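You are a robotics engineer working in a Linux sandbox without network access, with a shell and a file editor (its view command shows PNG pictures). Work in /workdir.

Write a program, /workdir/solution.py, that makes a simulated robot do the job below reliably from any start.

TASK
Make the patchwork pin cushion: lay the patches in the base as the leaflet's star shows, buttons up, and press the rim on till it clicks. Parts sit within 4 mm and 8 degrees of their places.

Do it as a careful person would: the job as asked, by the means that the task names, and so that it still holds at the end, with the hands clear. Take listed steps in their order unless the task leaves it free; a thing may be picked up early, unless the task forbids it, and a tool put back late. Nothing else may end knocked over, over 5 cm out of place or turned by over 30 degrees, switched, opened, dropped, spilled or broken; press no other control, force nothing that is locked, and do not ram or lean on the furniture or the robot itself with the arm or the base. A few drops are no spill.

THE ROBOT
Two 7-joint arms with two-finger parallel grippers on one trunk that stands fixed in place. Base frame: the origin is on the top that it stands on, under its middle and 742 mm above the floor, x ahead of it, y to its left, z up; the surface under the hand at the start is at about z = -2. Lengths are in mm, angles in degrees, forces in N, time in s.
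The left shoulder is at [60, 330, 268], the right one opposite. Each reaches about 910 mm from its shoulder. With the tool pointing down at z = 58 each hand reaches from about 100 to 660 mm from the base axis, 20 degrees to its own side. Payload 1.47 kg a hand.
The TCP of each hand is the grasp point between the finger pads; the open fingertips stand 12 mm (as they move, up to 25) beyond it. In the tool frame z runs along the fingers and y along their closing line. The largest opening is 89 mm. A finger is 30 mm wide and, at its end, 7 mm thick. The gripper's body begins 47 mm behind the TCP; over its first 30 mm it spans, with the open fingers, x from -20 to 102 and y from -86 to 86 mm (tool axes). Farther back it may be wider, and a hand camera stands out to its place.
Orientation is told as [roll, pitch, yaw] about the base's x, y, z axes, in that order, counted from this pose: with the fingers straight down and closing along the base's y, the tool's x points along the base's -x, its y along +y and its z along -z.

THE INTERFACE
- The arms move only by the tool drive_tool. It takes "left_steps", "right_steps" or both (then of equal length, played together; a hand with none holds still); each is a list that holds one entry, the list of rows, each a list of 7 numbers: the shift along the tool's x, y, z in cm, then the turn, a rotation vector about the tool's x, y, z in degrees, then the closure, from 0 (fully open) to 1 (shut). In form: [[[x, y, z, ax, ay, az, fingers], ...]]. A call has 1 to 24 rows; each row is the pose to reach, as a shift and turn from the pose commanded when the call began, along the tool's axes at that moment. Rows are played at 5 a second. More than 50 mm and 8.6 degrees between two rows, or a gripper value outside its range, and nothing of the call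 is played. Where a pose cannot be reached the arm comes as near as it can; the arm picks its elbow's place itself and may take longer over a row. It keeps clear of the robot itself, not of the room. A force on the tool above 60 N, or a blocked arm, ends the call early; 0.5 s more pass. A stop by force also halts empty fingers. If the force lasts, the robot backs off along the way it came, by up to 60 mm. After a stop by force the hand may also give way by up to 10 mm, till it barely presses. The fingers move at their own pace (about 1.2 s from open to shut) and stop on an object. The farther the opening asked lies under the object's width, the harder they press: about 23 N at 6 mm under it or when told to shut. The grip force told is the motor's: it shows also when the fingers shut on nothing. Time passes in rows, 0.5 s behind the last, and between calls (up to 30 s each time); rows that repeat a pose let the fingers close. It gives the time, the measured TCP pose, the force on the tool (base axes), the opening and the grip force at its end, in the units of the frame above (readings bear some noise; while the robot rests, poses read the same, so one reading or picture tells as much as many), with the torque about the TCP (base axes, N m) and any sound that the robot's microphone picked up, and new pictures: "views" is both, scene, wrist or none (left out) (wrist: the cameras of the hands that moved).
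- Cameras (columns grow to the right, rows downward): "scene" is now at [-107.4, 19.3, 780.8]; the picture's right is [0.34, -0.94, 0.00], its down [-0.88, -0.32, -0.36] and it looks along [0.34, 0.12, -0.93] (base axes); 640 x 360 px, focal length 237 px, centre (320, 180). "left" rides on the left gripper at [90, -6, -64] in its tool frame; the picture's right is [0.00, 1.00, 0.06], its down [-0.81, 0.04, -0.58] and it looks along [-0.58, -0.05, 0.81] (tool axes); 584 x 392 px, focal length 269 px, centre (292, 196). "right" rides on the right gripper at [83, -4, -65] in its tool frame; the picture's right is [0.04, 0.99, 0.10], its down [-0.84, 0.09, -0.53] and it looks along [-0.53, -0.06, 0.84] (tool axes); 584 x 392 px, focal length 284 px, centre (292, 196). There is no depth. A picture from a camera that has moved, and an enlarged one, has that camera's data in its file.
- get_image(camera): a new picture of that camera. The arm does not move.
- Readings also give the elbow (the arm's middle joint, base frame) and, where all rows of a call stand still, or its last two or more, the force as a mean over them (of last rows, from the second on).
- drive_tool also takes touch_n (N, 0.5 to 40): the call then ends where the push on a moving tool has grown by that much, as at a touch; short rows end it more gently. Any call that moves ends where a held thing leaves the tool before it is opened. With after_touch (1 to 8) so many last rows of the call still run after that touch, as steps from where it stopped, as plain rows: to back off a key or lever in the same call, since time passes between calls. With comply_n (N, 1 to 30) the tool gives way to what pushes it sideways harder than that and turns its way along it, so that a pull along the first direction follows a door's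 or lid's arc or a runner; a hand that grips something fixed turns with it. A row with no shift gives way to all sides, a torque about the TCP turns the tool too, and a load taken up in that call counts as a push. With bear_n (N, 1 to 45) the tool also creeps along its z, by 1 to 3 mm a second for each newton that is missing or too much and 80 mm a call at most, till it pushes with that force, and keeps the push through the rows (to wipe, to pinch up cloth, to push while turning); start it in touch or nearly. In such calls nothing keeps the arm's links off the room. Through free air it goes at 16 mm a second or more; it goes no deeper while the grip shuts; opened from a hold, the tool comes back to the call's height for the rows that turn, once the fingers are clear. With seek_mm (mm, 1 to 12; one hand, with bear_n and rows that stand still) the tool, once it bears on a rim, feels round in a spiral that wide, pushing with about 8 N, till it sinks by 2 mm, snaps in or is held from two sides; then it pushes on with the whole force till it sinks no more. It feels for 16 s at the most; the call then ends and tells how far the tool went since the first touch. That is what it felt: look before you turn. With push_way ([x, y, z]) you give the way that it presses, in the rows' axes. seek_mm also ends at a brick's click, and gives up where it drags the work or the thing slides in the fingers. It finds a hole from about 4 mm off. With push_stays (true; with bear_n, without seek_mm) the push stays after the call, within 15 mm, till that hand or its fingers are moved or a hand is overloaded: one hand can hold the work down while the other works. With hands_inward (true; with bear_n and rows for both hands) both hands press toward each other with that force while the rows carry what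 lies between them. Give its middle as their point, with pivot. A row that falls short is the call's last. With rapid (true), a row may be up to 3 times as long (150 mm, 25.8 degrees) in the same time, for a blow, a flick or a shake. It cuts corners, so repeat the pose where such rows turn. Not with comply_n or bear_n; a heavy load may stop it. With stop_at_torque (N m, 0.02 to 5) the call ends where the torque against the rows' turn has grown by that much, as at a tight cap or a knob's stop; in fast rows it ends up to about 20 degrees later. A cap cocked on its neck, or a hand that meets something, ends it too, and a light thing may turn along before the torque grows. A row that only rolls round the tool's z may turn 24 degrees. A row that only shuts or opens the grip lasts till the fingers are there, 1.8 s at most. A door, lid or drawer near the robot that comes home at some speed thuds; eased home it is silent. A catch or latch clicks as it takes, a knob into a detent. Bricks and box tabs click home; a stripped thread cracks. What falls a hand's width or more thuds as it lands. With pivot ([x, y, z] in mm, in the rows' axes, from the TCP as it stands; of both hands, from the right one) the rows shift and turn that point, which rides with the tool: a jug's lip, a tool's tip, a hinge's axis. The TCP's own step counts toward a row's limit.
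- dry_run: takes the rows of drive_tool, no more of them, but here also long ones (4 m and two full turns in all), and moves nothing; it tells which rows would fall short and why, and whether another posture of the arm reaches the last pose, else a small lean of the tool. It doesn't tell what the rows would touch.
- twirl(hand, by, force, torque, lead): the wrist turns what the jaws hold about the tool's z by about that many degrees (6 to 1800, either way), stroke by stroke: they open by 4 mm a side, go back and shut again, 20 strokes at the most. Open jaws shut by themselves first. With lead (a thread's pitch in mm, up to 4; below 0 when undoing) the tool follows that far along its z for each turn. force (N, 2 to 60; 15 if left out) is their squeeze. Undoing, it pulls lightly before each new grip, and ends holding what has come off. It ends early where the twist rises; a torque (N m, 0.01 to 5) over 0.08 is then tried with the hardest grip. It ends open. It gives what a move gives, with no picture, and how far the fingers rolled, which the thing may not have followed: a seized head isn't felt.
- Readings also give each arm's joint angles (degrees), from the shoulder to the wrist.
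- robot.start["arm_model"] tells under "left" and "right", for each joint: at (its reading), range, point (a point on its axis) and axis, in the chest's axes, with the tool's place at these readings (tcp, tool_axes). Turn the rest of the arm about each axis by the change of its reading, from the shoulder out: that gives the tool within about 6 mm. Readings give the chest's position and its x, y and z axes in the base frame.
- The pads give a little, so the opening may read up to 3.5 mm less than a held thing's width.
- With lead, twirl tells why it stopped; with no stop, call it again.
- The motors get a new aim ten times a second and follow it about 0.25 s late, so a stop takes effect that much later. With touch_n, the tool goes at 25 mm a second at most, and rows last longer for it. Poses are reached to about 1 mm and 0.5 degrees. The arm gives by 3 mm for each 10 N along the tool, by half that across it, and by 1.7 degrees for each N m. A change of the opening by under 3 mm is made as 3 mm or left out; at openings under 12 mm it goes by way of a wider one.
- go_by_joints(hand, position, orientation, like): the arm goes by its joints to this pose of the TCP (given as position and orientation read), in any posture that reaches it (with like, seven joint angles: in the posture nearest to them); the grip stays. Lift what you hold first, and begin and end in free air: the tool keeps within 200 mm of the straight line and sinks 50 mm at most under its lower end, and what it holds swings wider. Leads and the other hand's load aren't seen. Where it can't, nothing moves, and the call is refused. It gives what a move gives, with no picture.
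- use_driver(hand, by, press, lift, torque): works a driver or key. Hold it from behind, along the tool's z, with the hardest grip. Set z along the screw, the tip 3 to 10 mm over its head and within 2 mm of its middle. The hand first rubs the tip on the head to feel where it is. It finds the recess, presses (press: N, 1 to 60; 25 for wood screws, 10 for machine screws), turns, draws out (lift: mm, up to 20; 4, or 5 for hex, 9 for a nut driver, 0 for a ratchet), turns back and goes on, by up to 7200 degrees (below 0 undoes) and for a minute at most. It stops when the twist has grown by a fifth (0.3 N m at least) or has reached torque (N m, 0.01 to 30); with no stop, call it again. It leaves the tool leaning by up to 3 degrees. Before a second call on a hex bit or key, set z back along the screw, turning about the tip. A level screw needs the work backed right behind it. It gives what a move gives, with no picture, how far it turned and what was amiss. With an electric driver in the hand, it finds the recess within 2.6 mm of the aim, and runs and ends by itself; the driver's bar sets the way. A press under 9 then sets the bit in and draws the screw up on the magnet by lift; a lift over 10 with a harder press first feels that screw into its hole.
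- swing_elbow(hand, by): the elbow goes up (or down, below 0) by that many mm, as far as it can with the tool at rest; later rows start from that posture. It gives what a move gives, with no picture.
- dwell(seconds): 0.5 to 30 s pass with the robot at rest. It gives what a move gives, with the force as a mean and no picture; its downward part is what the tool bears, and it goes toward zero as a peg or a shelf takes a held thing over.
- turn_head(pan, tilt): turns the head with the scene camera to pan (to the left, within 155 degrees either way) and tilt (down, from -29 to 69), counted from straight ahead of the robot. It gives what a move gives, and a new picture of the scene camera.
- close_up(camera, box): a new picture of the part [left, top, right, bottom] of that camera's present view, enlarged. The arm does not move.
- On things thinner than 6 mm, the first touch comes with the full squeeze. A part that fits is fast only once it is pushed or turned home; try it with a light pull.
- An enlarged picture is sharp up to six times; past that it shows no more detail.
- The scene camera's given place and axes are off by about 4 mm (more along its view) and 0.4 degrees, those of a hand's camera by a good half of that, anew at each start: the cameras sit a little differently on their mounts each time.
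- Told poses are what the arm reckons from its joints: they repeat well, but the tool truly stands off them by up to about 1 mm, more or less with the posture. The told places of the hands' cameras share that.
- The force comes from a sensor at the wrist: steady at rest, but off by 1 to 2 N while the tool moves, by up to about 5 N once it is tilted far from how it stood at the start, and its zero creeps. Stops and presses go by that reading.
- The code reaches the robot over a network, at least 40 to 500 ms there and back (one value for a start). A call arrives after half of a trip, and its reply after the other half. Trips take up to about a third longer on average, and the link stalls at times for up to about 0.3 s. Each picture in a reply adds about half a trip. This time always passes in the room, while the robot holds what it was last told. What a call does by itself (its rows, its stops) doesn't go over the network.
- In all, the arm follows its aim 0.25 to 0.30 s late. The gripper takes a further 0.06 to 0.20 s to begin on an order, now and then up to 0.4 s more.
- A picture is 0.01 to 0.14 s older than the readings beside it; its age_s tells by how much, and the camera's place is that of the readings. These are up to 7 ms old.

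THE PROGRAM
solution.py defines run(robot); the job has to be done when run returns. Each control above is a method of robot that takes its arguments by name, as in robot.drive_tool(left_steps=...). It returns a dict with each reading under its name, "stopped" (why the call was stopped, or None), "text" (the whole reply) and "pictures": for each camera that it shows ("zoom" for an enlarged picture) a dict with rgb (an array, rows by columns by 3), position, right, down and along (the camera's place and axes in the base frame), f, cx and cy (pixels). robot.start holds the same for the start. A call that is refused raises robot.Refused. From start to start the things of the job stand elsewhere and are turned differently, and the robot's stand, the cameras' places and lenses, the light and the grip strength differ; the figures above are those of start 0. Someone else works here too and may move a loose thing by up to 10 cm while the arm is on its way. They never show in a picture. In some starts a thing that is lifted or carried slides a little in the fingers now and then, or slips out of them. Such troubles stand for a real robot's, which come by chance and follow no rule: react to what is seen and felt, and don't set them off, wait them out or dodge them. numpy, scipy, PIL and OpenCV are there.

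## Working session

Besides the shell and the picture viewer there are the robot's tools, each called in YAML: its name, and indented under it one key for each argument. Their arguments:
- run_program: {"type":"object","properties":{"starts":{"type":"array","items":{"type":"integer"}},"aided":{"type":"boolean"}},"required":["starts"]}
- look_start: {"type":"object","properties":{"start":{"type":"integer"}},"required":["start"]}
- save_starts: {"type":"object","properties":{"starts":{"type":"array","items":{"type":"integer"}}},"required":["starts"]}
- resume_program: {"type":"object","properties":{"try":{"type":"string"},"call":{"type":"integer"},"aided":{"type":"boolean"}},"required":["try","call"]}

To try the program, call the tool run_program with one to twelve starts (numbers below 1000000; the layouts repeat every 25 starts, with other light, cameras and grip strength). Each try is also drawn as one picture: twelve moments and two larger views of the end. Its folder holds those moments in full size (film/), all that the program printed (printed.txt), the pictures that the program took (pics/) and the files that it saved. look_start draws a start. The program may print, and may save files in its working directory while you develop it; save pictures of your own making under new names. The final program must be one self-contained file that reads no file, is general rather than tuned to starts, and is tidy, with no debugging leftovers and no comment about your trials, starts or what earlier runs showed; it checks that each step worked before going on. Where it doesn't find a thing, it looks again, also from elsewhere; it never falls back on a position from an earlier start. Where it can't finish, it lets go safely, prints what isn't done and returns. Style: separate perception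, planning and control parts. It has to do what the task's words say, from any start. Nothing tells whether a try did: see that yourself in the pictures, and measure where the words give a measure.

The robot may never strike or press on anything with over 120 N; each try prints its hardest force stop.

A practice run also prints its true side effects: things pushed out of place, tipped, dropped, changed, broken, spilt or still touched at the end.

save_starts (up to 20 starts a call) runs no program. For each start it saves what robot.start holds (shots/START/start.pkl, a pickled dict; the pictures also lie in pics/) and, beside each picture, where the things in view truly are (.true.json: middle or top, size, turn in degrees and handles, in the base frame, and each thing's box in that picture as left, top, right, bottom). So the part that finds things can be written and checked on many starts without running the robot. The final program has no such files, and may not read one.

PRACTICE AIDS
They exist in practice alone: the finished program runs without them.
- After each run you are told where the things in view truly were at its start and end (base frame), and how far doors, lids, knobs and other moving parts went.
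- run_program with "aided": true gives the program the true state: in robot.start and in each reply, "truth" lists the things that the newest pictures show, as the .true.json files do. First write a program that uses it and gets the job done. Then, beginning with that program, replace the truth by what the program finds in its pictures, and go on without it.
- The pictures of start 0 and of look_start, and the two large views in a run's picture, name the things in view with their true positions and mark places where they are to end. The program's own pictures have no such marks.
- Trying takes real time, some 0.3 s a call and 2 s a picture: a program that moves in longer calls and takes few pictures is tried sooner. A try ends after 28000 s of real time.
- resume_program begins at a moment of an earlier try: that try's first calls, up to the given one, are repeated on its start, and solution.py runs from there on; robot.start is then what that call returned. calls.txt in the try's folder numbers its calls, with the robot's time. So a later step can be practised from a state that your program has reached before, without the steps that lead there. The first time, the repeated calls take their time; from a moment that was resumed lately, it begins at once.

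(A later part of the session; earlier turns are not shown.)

```bash
cd /workdir && wc -l src/* && cat src/00_head* src/10_geom* src/12_solid* src/15_parts* src/17_robot*
```

```text
   14 src/00_head.py
  118 src/10_geom.py
   90 src/12_solid.py
  177 src/15_parts.py
   42 src/17_robot.py
   62 src/20_view.py
  123 src/22_fit.py
  180 src/24_find.py
  141 src/30_scene.py
   93 src/40_kin.py
  168 src/42_room.py
  164 src/44_plan.py
  158 src/50_arm.py
  349 src/60_job.py
  186 src/70_run.py
 2065 total
"""Makes the patchwork pin cushion: lays thirteen patches as a star and presses the rim on.

Lengths are in mm, angles in degrees, places in the robot's base frame.
"""
import itertools
from dataclasses import dataclass, field, replace

import cv2
import numpy as np
from scipy import ndimage
from scipy.spatial import ConvexHull
from scipy.spatial.distance import cdist
from scipy.spatial.transform import Rotation


# ---------------------------------------------------------------------------------------------
# Geometry
# ---------------------------------------------------------------------------------------------

HANDS = ("left", "right")
UP = np.array([0.0, 0.0, 1.0])
TOOL_DOWN = np.diag([-1.0, 1.0, -1.0])


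def turn(axis, degrees):
    """Rotation matrices about a base axis (0, 1 or 2) for one angle or an array of angles."""
    a = np.radians(degrees)
    i, j = (axis + 1) % 3, (axis + 2) % 3
    m = np.zeros(np.shape(a) + (3, 3))
    m[..., axis, axis] = 1.0
    m[..., i, i] = m[..., j, j] = np.cos(a)
    m[..., j, i], m[..., i, j] = np.sin(a), -np.sin(a)
    return m


def from_rotvec(degrees):
    return Rotation.from_rotvec(degrees, degrees=True).as_matrix()


def to_rotvec(matrix):
    return Rotation.from_matrix(matrix).as_rotvec(degrees=True)


def wrap(degrees, period=360.0):
    return (degrees + period / 2) % period - period / 2


def heading(vector):
    return float(np.degrees(np.arctan2(vector[1], vector[0])))


def direction(degrees):
    return turn(2, degrees)[..., 0]


def length(vectors):
    return np.linalg.norm(vectors, axis=-1)


def unit(vectors):
    return vectors / np.maximum(length(vectors), 1e-9)[..., None]


def apart(a, b):
    """Level distance between two places."""
    return length(np.asarray(a)[..., :2] - np.asarray(b)[..., :2])


def at_height(places, z):
    """The given places (two or three coordinates each) at the height z."""
    flat = np.asarray(places, float)[..., :2]
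    return np.concatenate([flat, np.broadcast_to(z, flat.shape[:-1])[..., None]], axis=-1)


@dataclass(frozen=True, eq=False)
class Pose:
    """A place p and axes R (as columns)."""
    p: np.ndarray
    R: np.ndarray

    @staticmethod
    def flat(place, yaw):
        return Pose(np.array(place, float), turn(2, yaw))

    @staticmethod
    def tool(place, yaw, pitch=0.0):
        """A tool pose with a level closing line; a positive pitch raises the camera's side."""
        return Pose(np.array(place, float), turn(2, yaw) @ turn(1, pitch) @ TOOL_DOWN)

    def __matmul__(self, other):
        return Pose(self.p + self.R @ other.p, self.R @ other.R)

    def inverse(self):
        return Pose(-self.R.T @ self.p, self.R.T)

    def out(self, points):
        """Points of this frame in the frame around it."""
        return np.asarray(points, float) @ self.R.T + self.p

    def into(self, points):
        return (np.asarray(points, float) - self.p) @ self.R

    def moved(self, shift):
        return Pose(self.p + shift, self.R)

    def raised(self, by):
        return self.moved(by * UP)

    def backed(self, by):
        """Drawn back along its own z."""
        return self.moved(-by * self.R[:, 2])

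    def spun(self, degrees):
        """Turned about its own z."""
        return Pose(self.p, self.R @ turn(2, degrees))

    def towards(self, other, share):
        swing = to_rotvec(self.R.T @ other.R)
        return Pose(self.p + share * (other.p - self.p), self.R @ from_rotvec(share * swing))

    def gap(self, other):
        """Distance and angle to another pose."""
        return float(length(other.p - self.p)), float(length(to_rotvec(self.R.T @ other.R)))

    @property
    def yaw(self):
        return wrap(heading(self.R[:, 1]) - 90.0)

    @property
    def tilt(self):
        return float(np.degrees(np.arccos(np.clip(self.R[2, 2], -1, 1))))



@dataclass(frozen=True, eq=False)
class Solid:
    """A convex body: the points x with normals @ x <= reach."""
    normals: np.ndarray
    reach: np.ndarray

    @staticmethod
    def around(points):
        planes = np.unique(ConvexHull(points).equations.round(5), axis=0)
        return Solid(planes[:, :3], -planes[:, 3])

    @staticmethod
    def box(xs, ys, zs):
        return Solid(np.vstack([np.eye(3), -np.eye(3)]),
                     np.array([max(xs), max(ys), max(zs), -min(xs), -min(ys), -min(zs)], float))

    def placed(self, pose):
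        normals = self.normals @ pose.R.T
        return Solid(normals, self.reach + normals @ pose.p)

    def grown(self, by):
        return Solid(self.normals, self.reach + by)

    def holds(self, points):
        return (points @ self.normals.T <= self.reach).all(axis=-1)

    def hides(self, points, eye):
        """Which points have this body between them and the eye."""
        slack = self.reach - eye @ self.normals.T
        rate = (points - eye) @ self.normals.T
        rate = np.where(np.abs(rate) < 1e-9, 1e-9, rate)
        share = slack / rate
        enters = np.where(rate < 0, share, 0.0).max(axis=-1)
        leaves = np.where(rate > 0, share, 1.0).min(axis=-1)
        return enters < leaves


@dataclass(frozen=True, eq=False)
class Balls:
    """A body made of spheres."""
    middles: np.ndarray
    radii: np.ndarray

    def hides(self, points, eye):
        rays, offsets = points - eye, self.middles - eye
        along = unit(rays) @ offsets.T
        nearest = np.clip(along, 0.0, length(rays)[..., None])
        return (length(offsets) ** 2 + nearest * (nearest - 2 * along) < self.radii ** 2).any(-1)

    def distance(self, points):
        gaps = cdist(points.reshape(-1, 3), self.middles) - self.radii
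        return gaps.min(axis=1).reshape(points.shape[:-1])


@dataclass(frozen=True, eq=False)
class Block:
    """A box given by the pose of its middle and its half sizes."""
    pose: Pose
    half: tuple

    def distance(self, points):
        return length(np.maximum(np.abs(self.pose.into(points)) - self.half, 0.0))

    def hides(self, points, eye):
        return Solid.box(*((-h, h) for h in self.half)).placed(self.pose).hides(points, eye)


def hidden(points, eye, bodies):
    covered = np.zeros(np.shape(points - eye)[:-1], bool)
    for body in bodies:
        covered |= body.hides(points, eye)
    return covered


def cut_line(a, b, pitch, trim=0.0):
    """A line as an array (n, 2, 3) of short pieces, leaving out `trim` at both ends."""
    a, b = np.asarray(a, float), np.asarray(b, float)
    inset = trim * unit(b - a)
    count = max(1, round((length(b - a) - 2 * trim) / pitch))
    stops = np.linspace(a + inset, b - inset, count + 1)
    return np.stack([stops[:-1], stops[1:]], axis=1)


def cut_loop(corners, z, pitch, trim=0.0):
    """The sides of a level polygon as short pieces; sides too short to trim are left out."""
    corners = at_height(corners, z)
    sides = zip(corners, np.roll(corners, -1, axis=0))
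    return np.concatenate([cut_line(a, b, pitch, trim) for a, b in sides if length(b - a) > 4 * trim])


# ---------------------------------------------------------------------------------------------
# The kit
# ---------------------------------------------------------------------------------------------

BOARD = 8.0         # thickness of the project board
PATCH_TOP = 14.0    # heights over a part's own underside
BUTTON_TOP = 26.0
BASE_FLOOR = 10.0
WALL_TOP = 22.0
WALL_HALF = 82.5    # from the base's middle to the outside of its wall
RIM_TOP = 20.0
RIM_SEAT = 10.0     # the seated rim's underside over the base's
BUTTON_WIDTH = 14.0
BAR_WIDTH = 21.5    # of the rim's four bars
BAR_MIDDLE = 80.0


@dataclass(frozen=True, eq=False)
class Shape:
    """The look of a part in its own frame, whose origin is on its underside."""
    edges: np.ndarray        # short pieces (n, 2, 3) of its edges
    bulk: tuple              # the solids that it is made of
    period: float = 360.0    # the turn after which it looks the same
    plan: np.ndarray = None  # longer pieces of its level top outline
    face: np.ndarray = None  # points that show its colour

    def outline(self, eye):
        return self.edges[~hidden(self.edges.mean(axis=1), eye, self.bulk)]

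    def only(self, chosen):
        return replace(self, edges=self.edges[chosen])

    def alike(self, pose, model):
        """Of the poses that look the same as `pose`, the one turned most like the model."""
        spin = wrap(model.yaw - pose.yaw)
        return pose.spun(spin - wrap(spin, self.period))

    @property
    def radius(self):
        return float(length(self.edges[..., :2]).max())

    @property
    def core(self):
        """A radius that lies wholly inside the outline."""
        return 0.5 * self.radius * (0.75 if self.period > 90.0 else 1.3)


def square(half):
    return half * np.array([[1.0, 1.0], [-1.0, 1.0], [-1.0, -1.0], [1.0, -1.0]])


def circle(radius, count=12):
    return radius * direction(np.arange(count) * 360.0 / count)[:, :2]


def frame_bars(inner, outer, heights):
    bar = Solid.box((inner, outer), (-outer, outer), heights).grown(-0.3)
    return tuple(bar.placed(Pose.flat(np.zeros(3), yaw)) for yaw in (0, 90, 180, 270))


def patch_shape(corners, period):
    """A padded prism with its button over the origin."""
    button = circle(BUTTON_WIDTH / 2 * 1.02)
    edges = [cut_loop(corners, 12.0, 6.5, 1.5), cut_loop(corners, 2.4, 6.5, 1.5),
             cut_loop(button, 23.4, 9.0), cut_loop(circle(4.7, 8), BUTTON_TOP, 9.0)]
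    body = Solid.around(np.concatenate([at_height(0.99 * corners, z) for z in (0.0, 11.9)]))
    knob = Solid.around(np.concatenate([at_height(button, z) for z in (12.0, 23.2)]))
    face = cut_loop(0.8 * corners, PATCH_TOP, 3.0)[:, 0]
    return Shape(np.concatenate(edges), (body, knob), period, cut_loop(corners, 12.0, 18.0, 2.0), face)


def base_shape():
    loops = ((90.5, 9.3), (82.5, 21.8), (73.0, 21.8), (73.0, BASE_FLOOR))
    edges = np.concatenate([cut_loop(square(half), z, 20.0, 4.0) for half, z in loops])
    plan = np.concatenate([cut_loop(square(half), 18.0, 28.0, 4.0) for half in (90.0, 73.0)])
    return Shape(edges, frame_bars(73.0, 82.5, (0.0, 21.8)), 90.0, plan,
                 cut_loop(square(78.0), WALL_TOP, 10.0)[:, 0])


def rim_shape():
    loops = ((90.5, 19.7), (69.3, 19.7))
    edges = np.concatenate([cut_loop(square(half), z, 16.0, 3.0) for half, z in loops])
    plan = np.concatenate([cut_loop(square(half), 18.0, 28.0, 4.0) for half, _ in loops])
    bulk = frame_bars(69.3, 90.5, (12.0, 19.7)) + frame_bars(83.0, 90.5, (0.0, 19.7))
    return Shape(edges, bulk, 90.0, plan, cut_loop(square(BAR_MIDDLE), RIM_TOP, 10.0)[:, 0])


SHEET = Pose(np.array([0.0, -95.0, 4.0]), turn(0, 59.7))  # in the leaflet's frame; z is its front


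def leaflet_print():
    """Points on the leaflet's front, and how far each lies in its title or one of its pictures."""
    x, y = np.mgrid[-203:210:14, 4:300:14].reshape(2, -1)
    across = np.abs(wrap(x - 50.0, 100.0))
    up = np.minimum(np.abs(y - 191.0) + 3.0, np.abs(y - 64.0) - 3.0)
    title = (np.abs(y - 284.0) < 10.0) & (np.abs(x + 20.0) < 177.0)
    ink = np.clip((43.0 - np.maximum(across, up)) / 12.0, 0.0, 1.0) + 0.8 * title
    return SHEET.out(np.stack([x, y, np.zeros_like(x)], axis=1)), ink


def leaflet_shape():
    """A sheet that faces -y and leans on two ribs over a foot plate."""
    sheet = SHEET.out([[-210, 0, 0], [210, 0, 0], [210, 301, 0], [-210, 301, 0]])
    lines = list(zip(sheet, np.roll(sheet, -1, axis=0))) + [((-210, 96, 2), (210, 96, 2))]
    for side in (-1, 1):
        lines += [((210 * side, -95, 2), (210 * side, 96, 2)),
                  ((124 * side, 89, 3), (124 * side, 27, 210))]
    edges = np.concatenate([cut_line(a, b, 50.0, 5.0) for a, b in lines])
    slab = Solid.around(np.concatenate([sheet + 2 * UP, sheet - 2 * UP])).grown(-0.5)
    return Shape(edges, (slab,))


SQUARE = patch_shape(np.concatenate([[[23.6, -21.1], [23.6, 21.1]] @ turn(2, yaw)[:2, :2].T
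                                     for yaw in (0, 90, 180, 270)]), 90.0)
# A triangle's x points from its button to its long side.
TRIANGLE = patch_shape(np.array([[13.5, -27.5], [13.5, 27.5], [10.7, 30.3], [-18.0, 1.6],
                                 [-18.0, -1.6], [10.7, -30.3]]), 360.0)
SHAPES = {"blue": SQUARE, "yellow": SQUARE, "red": TRIANGLE, "cream": TRIANGLE,
          "base": base_shape(), "rim": rim_shape(), "leaflet": leaflet_shape()}


# Laid among others, a patch shows only its top.
LAID = {kind: shape.only(shape.edges[:, 0, 2] > 10.0) for kind, shape in SHAPES.items()}


@dataclass(frozen=True, eq=False)
class Place:
    """A part's place in the base's frame.

    The part is let down where it has most room and then slid out of the way of the next ones.
    """
    home: Pose
    entry: np.ndarray  # shifts from home
    snug: np.ndarray


def places(count, home, yaw=0.0, entry=(0.0, 0.0), snug=(0.0, 0.0), z=BASE_FLOOR):
    """A place and its copies round the base's middle."""
    quarters = [Pose.flat(np.zeros(3), 90.0 * i) for i in range(count)]
    return [Place(quarter @ Pose.flat((*home, z), yaw), *quarter.out(at_height([entry, snug], 0.0)))
            for quarter in quarters]


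# The leaflet's star, in the leaflet's order.
STAR = {"blue": places(4, (48.0, 48.0), 0.0, (-3.0, -3.0), (1.0, 1.0)),
        "red": places(4, (-9.9, 38.1), 45.0, (1.6, 1.9), (-0.9, -4.4)),
        "cream": places(4, (9.9, 57.9), 225.0, (-1.0, -1.4), (1.2, 1.0)),
        "yellow": places(1, (0.0, 0.0))}
PLACES = {**STAR, "rim": places(1, (0.0, 0.0), z=RIM_SEAT + 1.0)}
KIT = {"base": 1, **{kind: len(its_places) for kind, its_places in PLACES.items()}}
MIDDLE_GAP = 25.4  # how far from the middle the red triangles must lie to let the last patch in


def name(kind):
    return f"a {kind} patch" if kind in STAR else f"the {kind}"


@dataclass(eq=False)
class Part:
    """A part as last seen; it has a place once it lies in the cushion."""
    kind: str
    pose: Pose
    score: float = 1.0
    place: Place = None

    @property
    def shape(self):
        return SHAPES[self.kind]

    @property
    def name(self):
        return name(self.kind)

    def bulk(self):
        return [solid.placed(self.pose).grown(1.0) for solid in self.shape.bulk]


# ---------------------------------------------------------------------------------------------
# The robot's own measures
# ---------------------------------------------------------------------------------------------

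WIDEST = 88.7
FINGER_TIP = 25.2  # how far the nearly shut fingers stand beyond the TCP
OPEN_TIP = 12.0
FINGER_HALF = 15.0
FINGER_THICKNESS = 7.0
HAND_CAMERA = np.array([86.0, -5.0, -65.0])
CLEAR_SIGHT = np.array([-0.38, 0.0, 0.925])  # a hand camera's line of sight past the fingers
POST = (Balls(np.array([[0.0, 0.0, 10.0]]), np.array([54.0])),
        Block(Pose.flat((-20, 0, 90), 0), (102, 28, 22)),
        Block(Pose.flat((-100, 0, 130), 0), (40, 38, 35)),
        Block(Pose(np.array([-92.0, 0.0, 420.0]), turn(1, -12.7)), (22, 20, 350)))
HEAD = Block(Pose.flat((-140, 0, 780), 0), (80, 80, 70))


def finger_end(opening):
    """How far the fingers are seen to stand beyond the TCP; they swing on 55 mm links."""
    return np.sqrt(55.0 ** 2 - ((opening - 17.0) / 2) ** 2) - 32.03


def finger_shape(opening):
    """The fingers' outline as their own camera sees it, in the tool's frame."""
    lines = (((16.0, 7.27, -1.0), (16.0, 7.27, -15.0), 5.0), ((16.0, 3.0, 0.0), (16.0, 6.5, 0.0), 1.8),
             ((11.0, 0.0, 0.5), (-11.0, 0.0, 0.5), 7.0), ((-13.8, 0.0, -3.5), (-13.8, 0.0, -27.5), 8.0),
             ((11.0, 12.06, -20.0), (11.0, 12.06, -34.0), 7.0))
    one = np.concatenate([cut_line(*line) for line in lines]) + [0.0, opening / 2, finger_end(opening)]
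    return Shape(np.concatenate([one, one * [1, -1, 1]]), ())


def finger_bulk(tool, opening):
    """Solids round the fingers and their links."""
    profiles = (((-0.5, 1.0), (8.0, 1.0), (8.0, -45.0), (-0.5, -45.0)),
                ((0.0, -17.0), (13.0, -17.0), (17.0, -48.0), (0.0, -48.0)),
                ((0.0, -45.0), (17.0, -45.0), (55.0, -85.0), (0.0, -85.0)))
    return [Solid.around(tool.out([(x, side * (opening / 2 + y), finger_end(opening) + z)
                                   for x in (-15.5, 16.5) for y, z in profile]))
            for profile in profiles for side in (-1, 1)]
```

```bash
cd /workdir && cat src/50_arm* src/60_job*
```

```text
# ---------------------------------------------------------------------------------------------
# Control
# ---------------------------------------------------------------------------------------------

AJAR = 23.0  # the opening with which the fingers pass over a button
GRIP = 7.0   # asked for, it squeezes any of the parts firmly
PINCH = 12.0  # holds a soft triangle's button without curling the patch
RAKE = 16.0  # the opening at which the two fingertips span a square


class Setback(Exception):
    """A step did not work; it may be tried again."""


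class Shortfall(Setback):
    """An arm could not reach a pose from the posture that it is in."""

    def __init__(self, arm):
        super().__init__(f"the {arm.hand} arm fell short")
        self.hand, self.posture = arm.hand, arm.joints


class Link:
    """The robot, its latest readings, and whether it has heard a click."""

    def __init__(self, robot):
        self.robot, self.readings, self.clicked = robot, dict(robot.start), False

    def call(self, control, **arguments):
        try:
            reply = getattr(self.robot, control)(**arguments)
        except self.robot.Refused as refusal:
            raise Setback(f"{control} was refused: {refusal}") from refusal
        self.readings.update(reply)
        self.clicked |= any(word in str(reply.get("heard")) for word in ("click", "snap"))
        return reply

    def close_up(self, camera, view, points):
        """An enlarged picture of some points; `view` is the camera's whole present view."""
        zoom = View.of(self.call("close_up", camera=camera, box=view.box(points))["pictures"]["zoom"])
        return replace(zoom, blockers=view.blockers)


class Arm:
    """One arm with its gripper and camera."""

    def __init__(self, link, hand):
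        self.link, self.hand = link, hand
        start = link.readings
        self.kinematics = Kinematics(start["arm_model"][hand], start["chest position"])
        self.aim, self.asked = self.pose, self.opening
        self.lens = View.of(start["pictures"][hand])
        self.mount = self.pose.inverse() @ self.lens.camera
        self.camera_error = None

    def reading(self, name):
        return np.array(self.link.readings[f"{self.hand}_{name}"], float)

    @property
    def pose(self):
        axes = Rotation.from_euler("xyz", self.reading("orientation"), degrees=True).as_matrix()
        return Pose(self.reading("position"), axes @ TOOL_DOWN)

    @property
    def joints(self):
        return self.reading("joint angles")

    @property
    def opening(self):
        return float(self.reading("opening"))

    def bulk(self, count=None):
        return Balls(self.kinematics.spheres(self.joints)[0, :count], self.kinematics.radii[:count] + 4.0)

    def calibrate(self, view):
        """Finds the camera's true place from where it shows the fingers."""
        tool = self.pose
        fit = fit_edges(view, finger_shape(self.opening), tool, (9, 7, 9, 0, 0, 0), tool.R)
        if fit.score > 0.6:
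            self.camera_error = tool.into(fit.pose.p)

    def look(self, points=None):
        """A picture from the hand's camera, enlarged on some points if any are given."""
        tool = self.pose
        if points is None:
            view = View.of(self.link.call("get_image", camera=self.hand)["pictures"][self.hand])
        else:
            view = self.link.close_up(self.hand, replace(self.lens, camera=tool @ self.mount), points)
        if self.camera_error is None:
            return view
        view = replace(view, camera=view.camera.moved(-tool.R @ self.camera_error))
        return view.behind([self.bulk(11), *finger_bulk(tool, self.opening)])

    def play(self, poses, **options):
        """Drives through poses, one to a row; gives the reason if the arm was stopped."""
        closure = float(np.clip(1.0 - self.asked / WIDEST, 0.0, 1.0))
        for first in range(0, len(poses), 24):
            steps = [self.aim.inverse() @ pose for pose in poses[first:first + 24]]
            rows = [[*(step.p / 10).tolist(), *to_rotvec(step.R).tolist(), closure] for step in steps]
            reply = self.link.call("drive_tool", **{f"{self.hand}_steps": [rows]}, **options)
            self.arrive(self.aim @ steps[-1], reply["stopped"])
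            if reply["stopped"]:
                return reply["stopped"]
            if "out of reach" in reply["text"]:
                raise Shortfall(self)
        return None

    def arrive(self, aim, stopped):
        """Rows count from the commanded pose, so that is kept as long as the arm follows it."""
        shift, swing = aim.gap(self.pose)
        self.aim = self.pose if stopped or shift > 2.0 or swing > 1.0 else aim

    def line(self, poses, step):
        rows = []
        for a, b in zip((self.aim, *poses), poses):
            shift, swing = a.gap(b)
            count = int(max(shift / step, swing / min(5.0, 0.4 * step))) + 1
            rows += [a.towards(b, (i + 1) / count) for i in range(count)]
        return rows

    def move(self, *poses, step=14.0):
        """Straight moves through free air."""
        stopped = self.play(self.line(poses, step) + [poses[-1]])
        if stopped:
            raise Setback(stopped)

    def feel(self, pose, step=1.8, force=3.0):
        """Goes slowly towards a pose; tells whether something was touched on the way."""
        stopped = self.play(self.line((pose,), step), touch_n=force)
        if stopped and "left the tool" in stopped:
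            raise Setback(stopped)
        return bool(stopped)

    def bear(self, force):
        self.play([self.aim] * 14, bear_n=force)

    def back_off(self, pose):
        """Leaves a press; the robot may halt once as the fingers come free."""
        self.play(self.line((pose,), 10.0))
        self.move(pose)

    def set_opening(self, opening):
        if opening != self.asked:
            self.asked = opening
            self.play([self.aim])

    def follow(self, postures, goal):
        """Goes by the joints through postures, the last of which is at the pose `goal`."""
        poses = [self.kinematics.tool(posture) for posture in postures[:-1]] + [goal]
        for posture, pose in zip(postures, poses):
            angles = Rotation.from_matrix(pose.R @ TOOL_DOWN).as_euler("xyz", degrees=True)
            stopped = self.link.call("go_by_joints", hand=self.hand, position=pose.p.tolist(),
                                     orientation=angles.tolist(), like=posture.tolist())["stopped"]
            self.arrive(pose, stopped)
            if stopped:
                raise Setback(stopped)


@dataclass(eq=False)
class Load:
    """A part in a hand; hold is the tool's pose in the part's frame."""
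    arm: Arm
    part: Part
    hold: Pose

    @property
    def pose(self):
        return self.arm.pose @ self.hold.inverse()

    @property
    def points(self):
        return load_points(self.part.shape, self.hold)


def surroundings(pose, radius):
    return pose.out(np.concatenate([at_height(circle(radius), z) for z in (0.0, BUTTON_TOP)]))


class Worker:
    """The robot's skills: getting about, looking, picking up, putting down and pressing."""

    def __init__(self, robot):
        self.link, self.scene, self.load = Link(robot), Scene(), None
        self.arms = {hand: Arm(self.link, hand) for hand in HANDS}
        self.planner = Planner({hand: arm.kinematics for hand, arm in self.arms.items()}, self.scene)
        self.busy = set(HANDS)
        self.random = np.random.default_rng(0)

    @property
    def joints(self):
        return {hand: arm.joints for hand, arm in self.arms.items()}

    def go(self, arm, posture, pose):
        points = self.load.points if self.load and self.load.arm is arm else np.zeros((0, 3))
        postures = self.planner.route(arm.hand, self.joints, posture, points)
        if postures is None:
            raise Setback(f"the {arm.hand} arm has no free way")
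        arm.follow(postures, pose)

    def park(self, hands=HANDS):
        """Till the leaflet is found the shoulders stay as they are: they swing below its top."""
        for arm in (self.arms[hand] for hand in hands if hand in self.busy):
            posture = parked(arm.joints, arm.joints[0] if self.scene.leaflet is None else 25.0)
            self.go(arm, posture, arm.kinematics.tool(posture))
            if self.scene.leaflet is not None:
                self.busy.discard(arm.hand)

    def visit(self, visits):
        """Makes the first of the visits that proves possible, and gives it."""
        trouble = Setback("the place is out of reach")
        for visit in visits[:5]:
            try:
                self.park([hand for hand in HANDS if hand != visit.hand])
                self.busy.add(visit.hand)
                self.go(self.arms[visit.hand], visit.posture, visit.pose)
                return visit
            except Setback as setback:
                TRACE('visit failed', setback, visit.posture)
                trouble = setback
                self.planner.shunned.append((visit.hand, visit.posture))
                self.check_load()
        raise trouble

    def get_ready(self):
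        for arm in self.arms.values():
            arm.calibrate(arm.lens)
            arm.asked = WIDEST if arm.camera_error is None else AJAR
            arm.move(arm.aim.raised(max(0.0, 345.0 - arm.aim.p[2])), step=25.0)
            for _ in range(3):
                if arm.camera_error is None:
                    arm.move(arm.aim.spun(25.0))
                    arm.calibrate(arm.look())
            if arm.camera_error is None:
                arm.camera_error = np.zeros(3)
            arm.set_opening(AJAR)

    def survey(self):
        """Looks over the whole table with the head's camera, the arms out of its way."""
        scene = self.scene
        self.park(sorted(HANDS, key=lambda hand: -abs(self.arms[hand].pose.p[1])))
        view = View.of(self.link.call("turn_head", pan=0.0, tilt=62.0)["pictures"]["scene"])
        view = view.behind(arm.bulk() for arm in self.arms.values())
        rough = find_leaflet(view, scene.table).pose
        zoom = self.link.close_up("scene", view, rough.out(1.15 * SHAPES["leaflet"].edges))
        scene.leaflet = fit_edges(zoom, SHAPES["leaflet"], rough, (7, 7, 6, 0, 0, 2)).pose
        view = view.behind(scene.fixtures())
        frames = find_parts(view, ("base", "rim"), scene.table + BOARD, scene.spots.reshape(-1, 3))
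        areas = [surroundings(frame.pose, 170.0) for frame in frames[:3]]
        areas += [at_height(list(itertools.product(xs, ys)), 10.0)
                  for xs in ((-130, 290), (190, 630), (530, 1040)) for ys in ((-620, 60), (-60, 620))]
        for area in areas:
            scene.take_in(self.link.close_up("scene", view, area))
        TRACE('survey', rough, scene.leaflet, scene.missing())

    def look_out(self):
        """Looks with a hand's camera where missing parts are likeliest."""
        spot = self.scene.next_spot()
        visits = self.planner.looks(self.joints, spot, self.random.uniform(260.0, 320.0),
                                    self.random.uniform(0.0, 30.0))
        if visits:
            arm = self.arms[self.visit(visits).hand]
            view = arm.look(surroundings(Pose.flat(spot, 0.0), 170.0))
            self.scene.take_in(self.obstructed(view, arm))
        TRACE('look_out', spot, len(visits), self.scene.missing())

    def obstructed(self, view, arm):
        others = [other.bulk() for other in self.arms.values() if other is not arm]
        return view.behind(self.scene.fixtures() + others)

    def search(self, kinds, looks):
        """Looks about till all parts of these kinds are known, or the looks are used up."""
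        for count in range(looks):
            if not set(kinds) & set(self.scene.missing()):
                return
            if self.scene.first("base") is None or count % 4 == 3:
                self.survey()
            else:
                self.look_out()

    def inspect(self, arm, part):
        """Measures a part from close by and gives the view; if it is not there, it counts as lost."""
        area = surroundings(part.pose, part.shape.radius + (25.0 if part.score == CERTAIN else 38.0))
        view = self.obstructed(arm.look(area), arm)
        fit = self.scene.measure_loose(view, part, area)
        TRACE('inspect', part.kind, part.pose, fit)
        if fit.score < 0.45:
            self.scene.refute(part)
            raise Setback(f"{part.name} is not where it was seen")
        part.pose, part.score = part.shape.alike(fit.pose, part.pose), CERTAIN
        return view

    def close_in(self, arm, part, grip, view):
        """Brings the fingers round a part; they feel for a patch's top to be sure of its height."""
        for _ in range(2):
            at = part.pose @ grip.tool
            slant = 1.0 / -at.R[2, 2]
            arm.move(at.backed(18.0 * slant))
            if part.kind not in STAR:
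                if not arm.feel(at):
                    return
                break
            touched = arm.feel(at.backed(-(BOARD + 4.0) * slant))
            rise = arm.pose.p[2] + TIP_GAP - at.p[2]
            TRACE('pick touch', touched, rise, 180-grip.tool.tilt)
            if not touched or rise > BOARD + 2.0:
                break
            if abs(rise) < 2.5:
                return arm.move(at.raised(max(rise, 0.0)))
            arm.move(at.backed(18.0 * slant))
            part.pose = fit_on_level(view, part.shape, part.pose, part.pose.p[2] + rise).pose
        arm.move(grip.approach(part.pose))
        raise Setback(f"the fingers did not come down on {part.name} as they should")

    def grasp(self, part, transfers):
        """Takes hold of a part by one of the transfers, and gives that transfer."""
        visit = self.visit([transfer.pick for transfer in transfers])
        transfer = next(transfer for transfer in transfers if transfer.pick is visit)
        arm, grip = self.arms[visit.hand], transfer.grip
        arm.set_opening(AJAR if part.kind in STAR else BAR_WIDTH + 12.0)
        view = self.inspect(arm, part)
        above = grip.approach(part.pose)
        shift, swing = above.gap(visit.pose)
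        if shift > 22.0 or swing > 14.0:
            raise Setback(f"{part.name} lies otherwise than planned for")
        self.close_in(arm, part, grip, view)
        arm.set_opening(PINCH if part.shape is TRIANGLE else GRIP)
        hold = part.pose.inverse() @ arm.pose
        across = hold.R[:, 1]  # the fingers draw the part to their middle
        self.load = Load(arm, part, hold.moved(across * (across @ (grip.tool.p - hold.p))))
        TRACE('gripped', arm.opening, arm.reading('grip_force'), self.load.pose)
        return transfer

    def pick(self, part, transfers):
        """Picks a part up by one of the transfers, and gives that transfer's targets."""
        transfer = self.grasp(part, transfers)
        self.scene.take(part)
        self.load.arm.move(self.load.arm.aim.raised(14.0), transfer.grip.approach(part.pose), step=10.0)
        return transfer.targets

    def nudge(self, part, goal):
        """Slides a laid patch to a pose by its button; one that rides high counts as loose."""
        self.grasp(part, self.planner.transfers(self.joints, part, [goal], True))
        if self.load.pose.p[2] < goal.p[2] + 3.5:
            self.slide(part.shape.alike(goal, part.pose))
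        else:
            part.place = None
        self.release()

    def check_load(self):
        """Squeezes the load to feel whether it is still there; if not, it counts as lost."""
        if self.load is None:
            return
        load, asked = self.load, self.load.arm.asked
        load.arm.set_opening(GRIP)
        load.arm.play([load.arm.aim] * 3)
        if load.arm.opening > GRIP + 2.0:
            return load.arm.set_opening(asked)
        self.load = None
        load.arm.set_opening(AJAR)
        load.part.pose = load.pose
        self.scene.lose(load.part)
        raise Setback(f"{load.part.name} slipped out of the fingers")

    def measure_load(self):
        """Finds how the held part sits in the fingers now."""
        load, tool, shape = self.load, self.load.arm.pose, self.load.part.shape
        view = load.arm.look(surroundings(load.pose, shape.radius + 8.0))
        level = turn(2, tool.yaw)
        if load.part.kind in STAR:
            plain = fit_edges(view, shape, load.pose, (5, 1.5, 0, 0, 0, 8), level)
            fit = fit_tilt(view, shape, plain, (6, 1, 6, 2, 14, 4), level)
        else:
            pads = load.hold.backed(4.0 - FINGER_TIP).p
            fit = fit_edges(view, shape, load.pose, (6, 0.5, 0, 6, 0, 1.5), level, pads)
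        TRACE('load', fit, load.pose.inverse() @ fit.pose)
        if fit.score < 0.3 or colour_share(view, load.part.kind, fit.pose) < 0.3:
            raise Setback(f"{load.part.name} is not seen clearly in the fingers")
        load.hold = fit.pose.inverse() @ tool

    def measure_base(self, arm, leeway):
        """Finds the base anew with a hand's camera, by its rim if that is on; gives the view."""
        scene, base = self.scene, self.scene.first("base")
        frame = next((part for part in scene.laid() if part.kind == "rim"), base)
        view = arm.look(frame.pose.out((1.05 + leeway / 90.0) * frame.shape.edges))
        held = [Part(self.load.part.kind, self.load.pose)] if self.load else []
        clear = view.behind(solid for part in scene.laid() + held if part is not frame
                            for solid in part.bulk())
        fit = fit_edges(clear, frame.shape, frame.pose, (leeway, leeway, 0.6 * leeway, 0, 0, 0.2 * leeway))
        TRACE('base', fit, frame.pose.inverse() @ fit.pose)
        if fit.score < 0.36:
            scene.lose(base)
            raise Setback("the base is not where it was seen")
        scene.move_base(fit.pose if frame is base else Pose(at_height(fit.pose.p, base.pose.p[2]), fit.pose.R))
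        return view

    def look_at_base(self):
        base = self.scene.first("base")
        if base is None:
            raise Setback("the base is nowhere to be seen")
        visit = self.visit(self.planner.looks(self.joints, base.pose.p + WALL_TOP * UP, 250.0))
        return self.measure_base(self.arms[visit.hand], 25.0)

    def deliver(self, targets):
        """Carries the load till it hovers over one of the targets, and gives that one's index."""
        load = self.load
        visit = self.visit(self.planner.deliveries(load.arm.hand, self.joints, load.part.shape,
                                                   load.hold, targets))
        return visit.index

    def lower(self, target, height, below=3.0, force=3.0):
        """Lowers the load onto a target from some height; gives how far above it it touched."""
        arm, hold = self.load.arm, self.load.hold
        arm.move((target @ hold).raised(height))
        arm.feel((target @ hold).raised(-below), 1.5, force)
        TRACE('lower', target.inverse() @ self.load.pose, arm.reading('wrist_force'))
        return self.load.pose.p[2] - target.p[2]

    def slide(self, target):
        """Slides the load, which is down, level to a target."""
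        arm = self.load.arm
        goal = target @ self.load.hold
        arm.move(Pose(at_height(goal.p, arm.aim.p[2] + 0.5), goal.R), step=2.0)
        TRACE('slid', target.inverse() @ self.load.pose, arm.reading('wrist_force'))

    def square_rim(self, target):
        """Sets the held bar on the base's wall, which levels the rim in the fingers."""
        load = self.load
        load.hold = Pose.tool(load.hold.p, load.hold.yaw)
        across = load.hold.R[:, 1]
        inward = -6.0 * np.sign(across @ load.hold.p) * across
        self.lower(target.moved(target.R @ inward).raised(WALL_TOP - RIM_SEAT - 1.0), 18.0, force=6.0)
        load.arm.move(load.arm.aim.raised(16.0))

    def hook_rim(self, target):
        """Dips the rim's corner by the fingers beside the wall, draws it snug and levels the rim.

        The base gives way to that pull; the target is returned as it lies then.
        """
        arm, hold = self.load.arm, self.load.hold
        outward = at_height(np.sign(hold.p), 0.0)
        tip = from_rotvec(3.2 * np.cross(UP, outward))
        tipped = Pose(WALL_HALF * (outward - tip @ outward), tip) @ hold
        beside, snug = (target.moved(by * target.R @ outward) for by in (4.0, -2.4))
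        arm.move((beside @ tipped).raised(20.0))
        if arm.feel((beside @ tipped).raised(6.0), step=1.5):
            arm.move(arm.aim.raised(1.5))
        height = arm.aim.p[2] - (target @ tipped).p[2]
        arm.move(snug.raised(height) @ tipped.moved(-0.6 * outward), step=1.5)
        TRACE('hook', height, arm.reading('wrist_force'))
        arm.move(snug.raised(height) @ tipped, snug.raised(height) @ hold, step=1.5)
        return snug

    def release(self):
        load, self.load = self.load, None
        load.part.pose = load.pose
        load.arm.set_opening(load.arm.opening + 9.0 if load.part.kind == "rim" else AJAR)
        load.arm.move(load.arm.aim.raised(LIFT))

    def put_aside(self, targets):
        """Puts the load down on the board or the table."""
        target = targets[self.deliver(targets)]
        if not -BOARD - 4.0 < self.lower(target, 28.0, BOARD + 5.0) < 8.0:
            self.load.arm.move(self.load.arm.aim.raised(LIFT))
            raise Setback("a spot that looked bare is not")
        self.release()

    def spread(self):
        """Puts the fingertips into the star's middle and edges the red triangles out."""
        base = self.scene.base
        tools = [base @ Pose.tool((BASE_FLOOR + 7.5 + FINGER_TIP) * UP, yaw) for yaw in range(0, 360, 90)]
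        visit = self.visit(self.planner.descents(self.joints, tools, LIFT))
        arm = self.arms[visit.hand]
        arm.set_opening(RAKE)
        self.measure_base(arm, 6.0)
        tool = self.scene.base @ base.inverse() @ tools[visit.index]
        arm.move(tool.raised(24.0))
        if arm.feel(tool, step=2.2):
            raise Setback("something lies in the middle of the star")
        reach = MIDDLE_GAP - np.array([FINGER_HALF, arm.opening / 2 + FINGER_THICKNESS, 0.0])
        arm.move(tool)
        for way in direction(np.array([0.0, 180.0, 90.0, 270.0])):
            arm.move(tool, tool.moved(tool.R @ (reach * way)), step=3.5)
            TRACE('spread', tool.into(arm.pose.p), arm.reading('wrist_force'))
        arm.move(tool, step=5.0)
        arm.move(tool.raised(LIFT))
        for part in self.scene.all("red"):
            part.pose = self.scene.base @ part.place.home

    def press(self, corner, force):
        """Presses on the two bars that meet in one of the rim's corners, a finger on each."""
        place = at_height(66.5 * direction(corner), RIM_SEAT + RIM_TOP + OPEN_TIP)
        tools = [self.scene.base @ Pose.tool(place, corner + yaw) for yaw in (0.0, 180.0)]
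        visit = self.visit(self.planner.descents(self.joints, tools, 50.0))
        arm, tool = self.arms[visit.hand], tools[visit.index]
        arm.set_opening(WIDEST)
        arm.move(tool.raised(18.0))
        seated = arm.feel(tool.raised(-4.0)) and arm.pose.p[2] < tool.p[2] + 5.5
        TRACE('press touch', arm.hand, corner, arm.pose.p[2] - tool.p[2])
        if seated:
            arm.bear(force)
        TRACE('press', force, arm.pose.p[2] - tool.p[2], arm.reading('wrist_force'), self.link.clicked)
        arm.back_off(visit.pose)
        if not seated:
            self.scene.first("rim").place = None
            raise Setback("the rim does not sit on the base")
```

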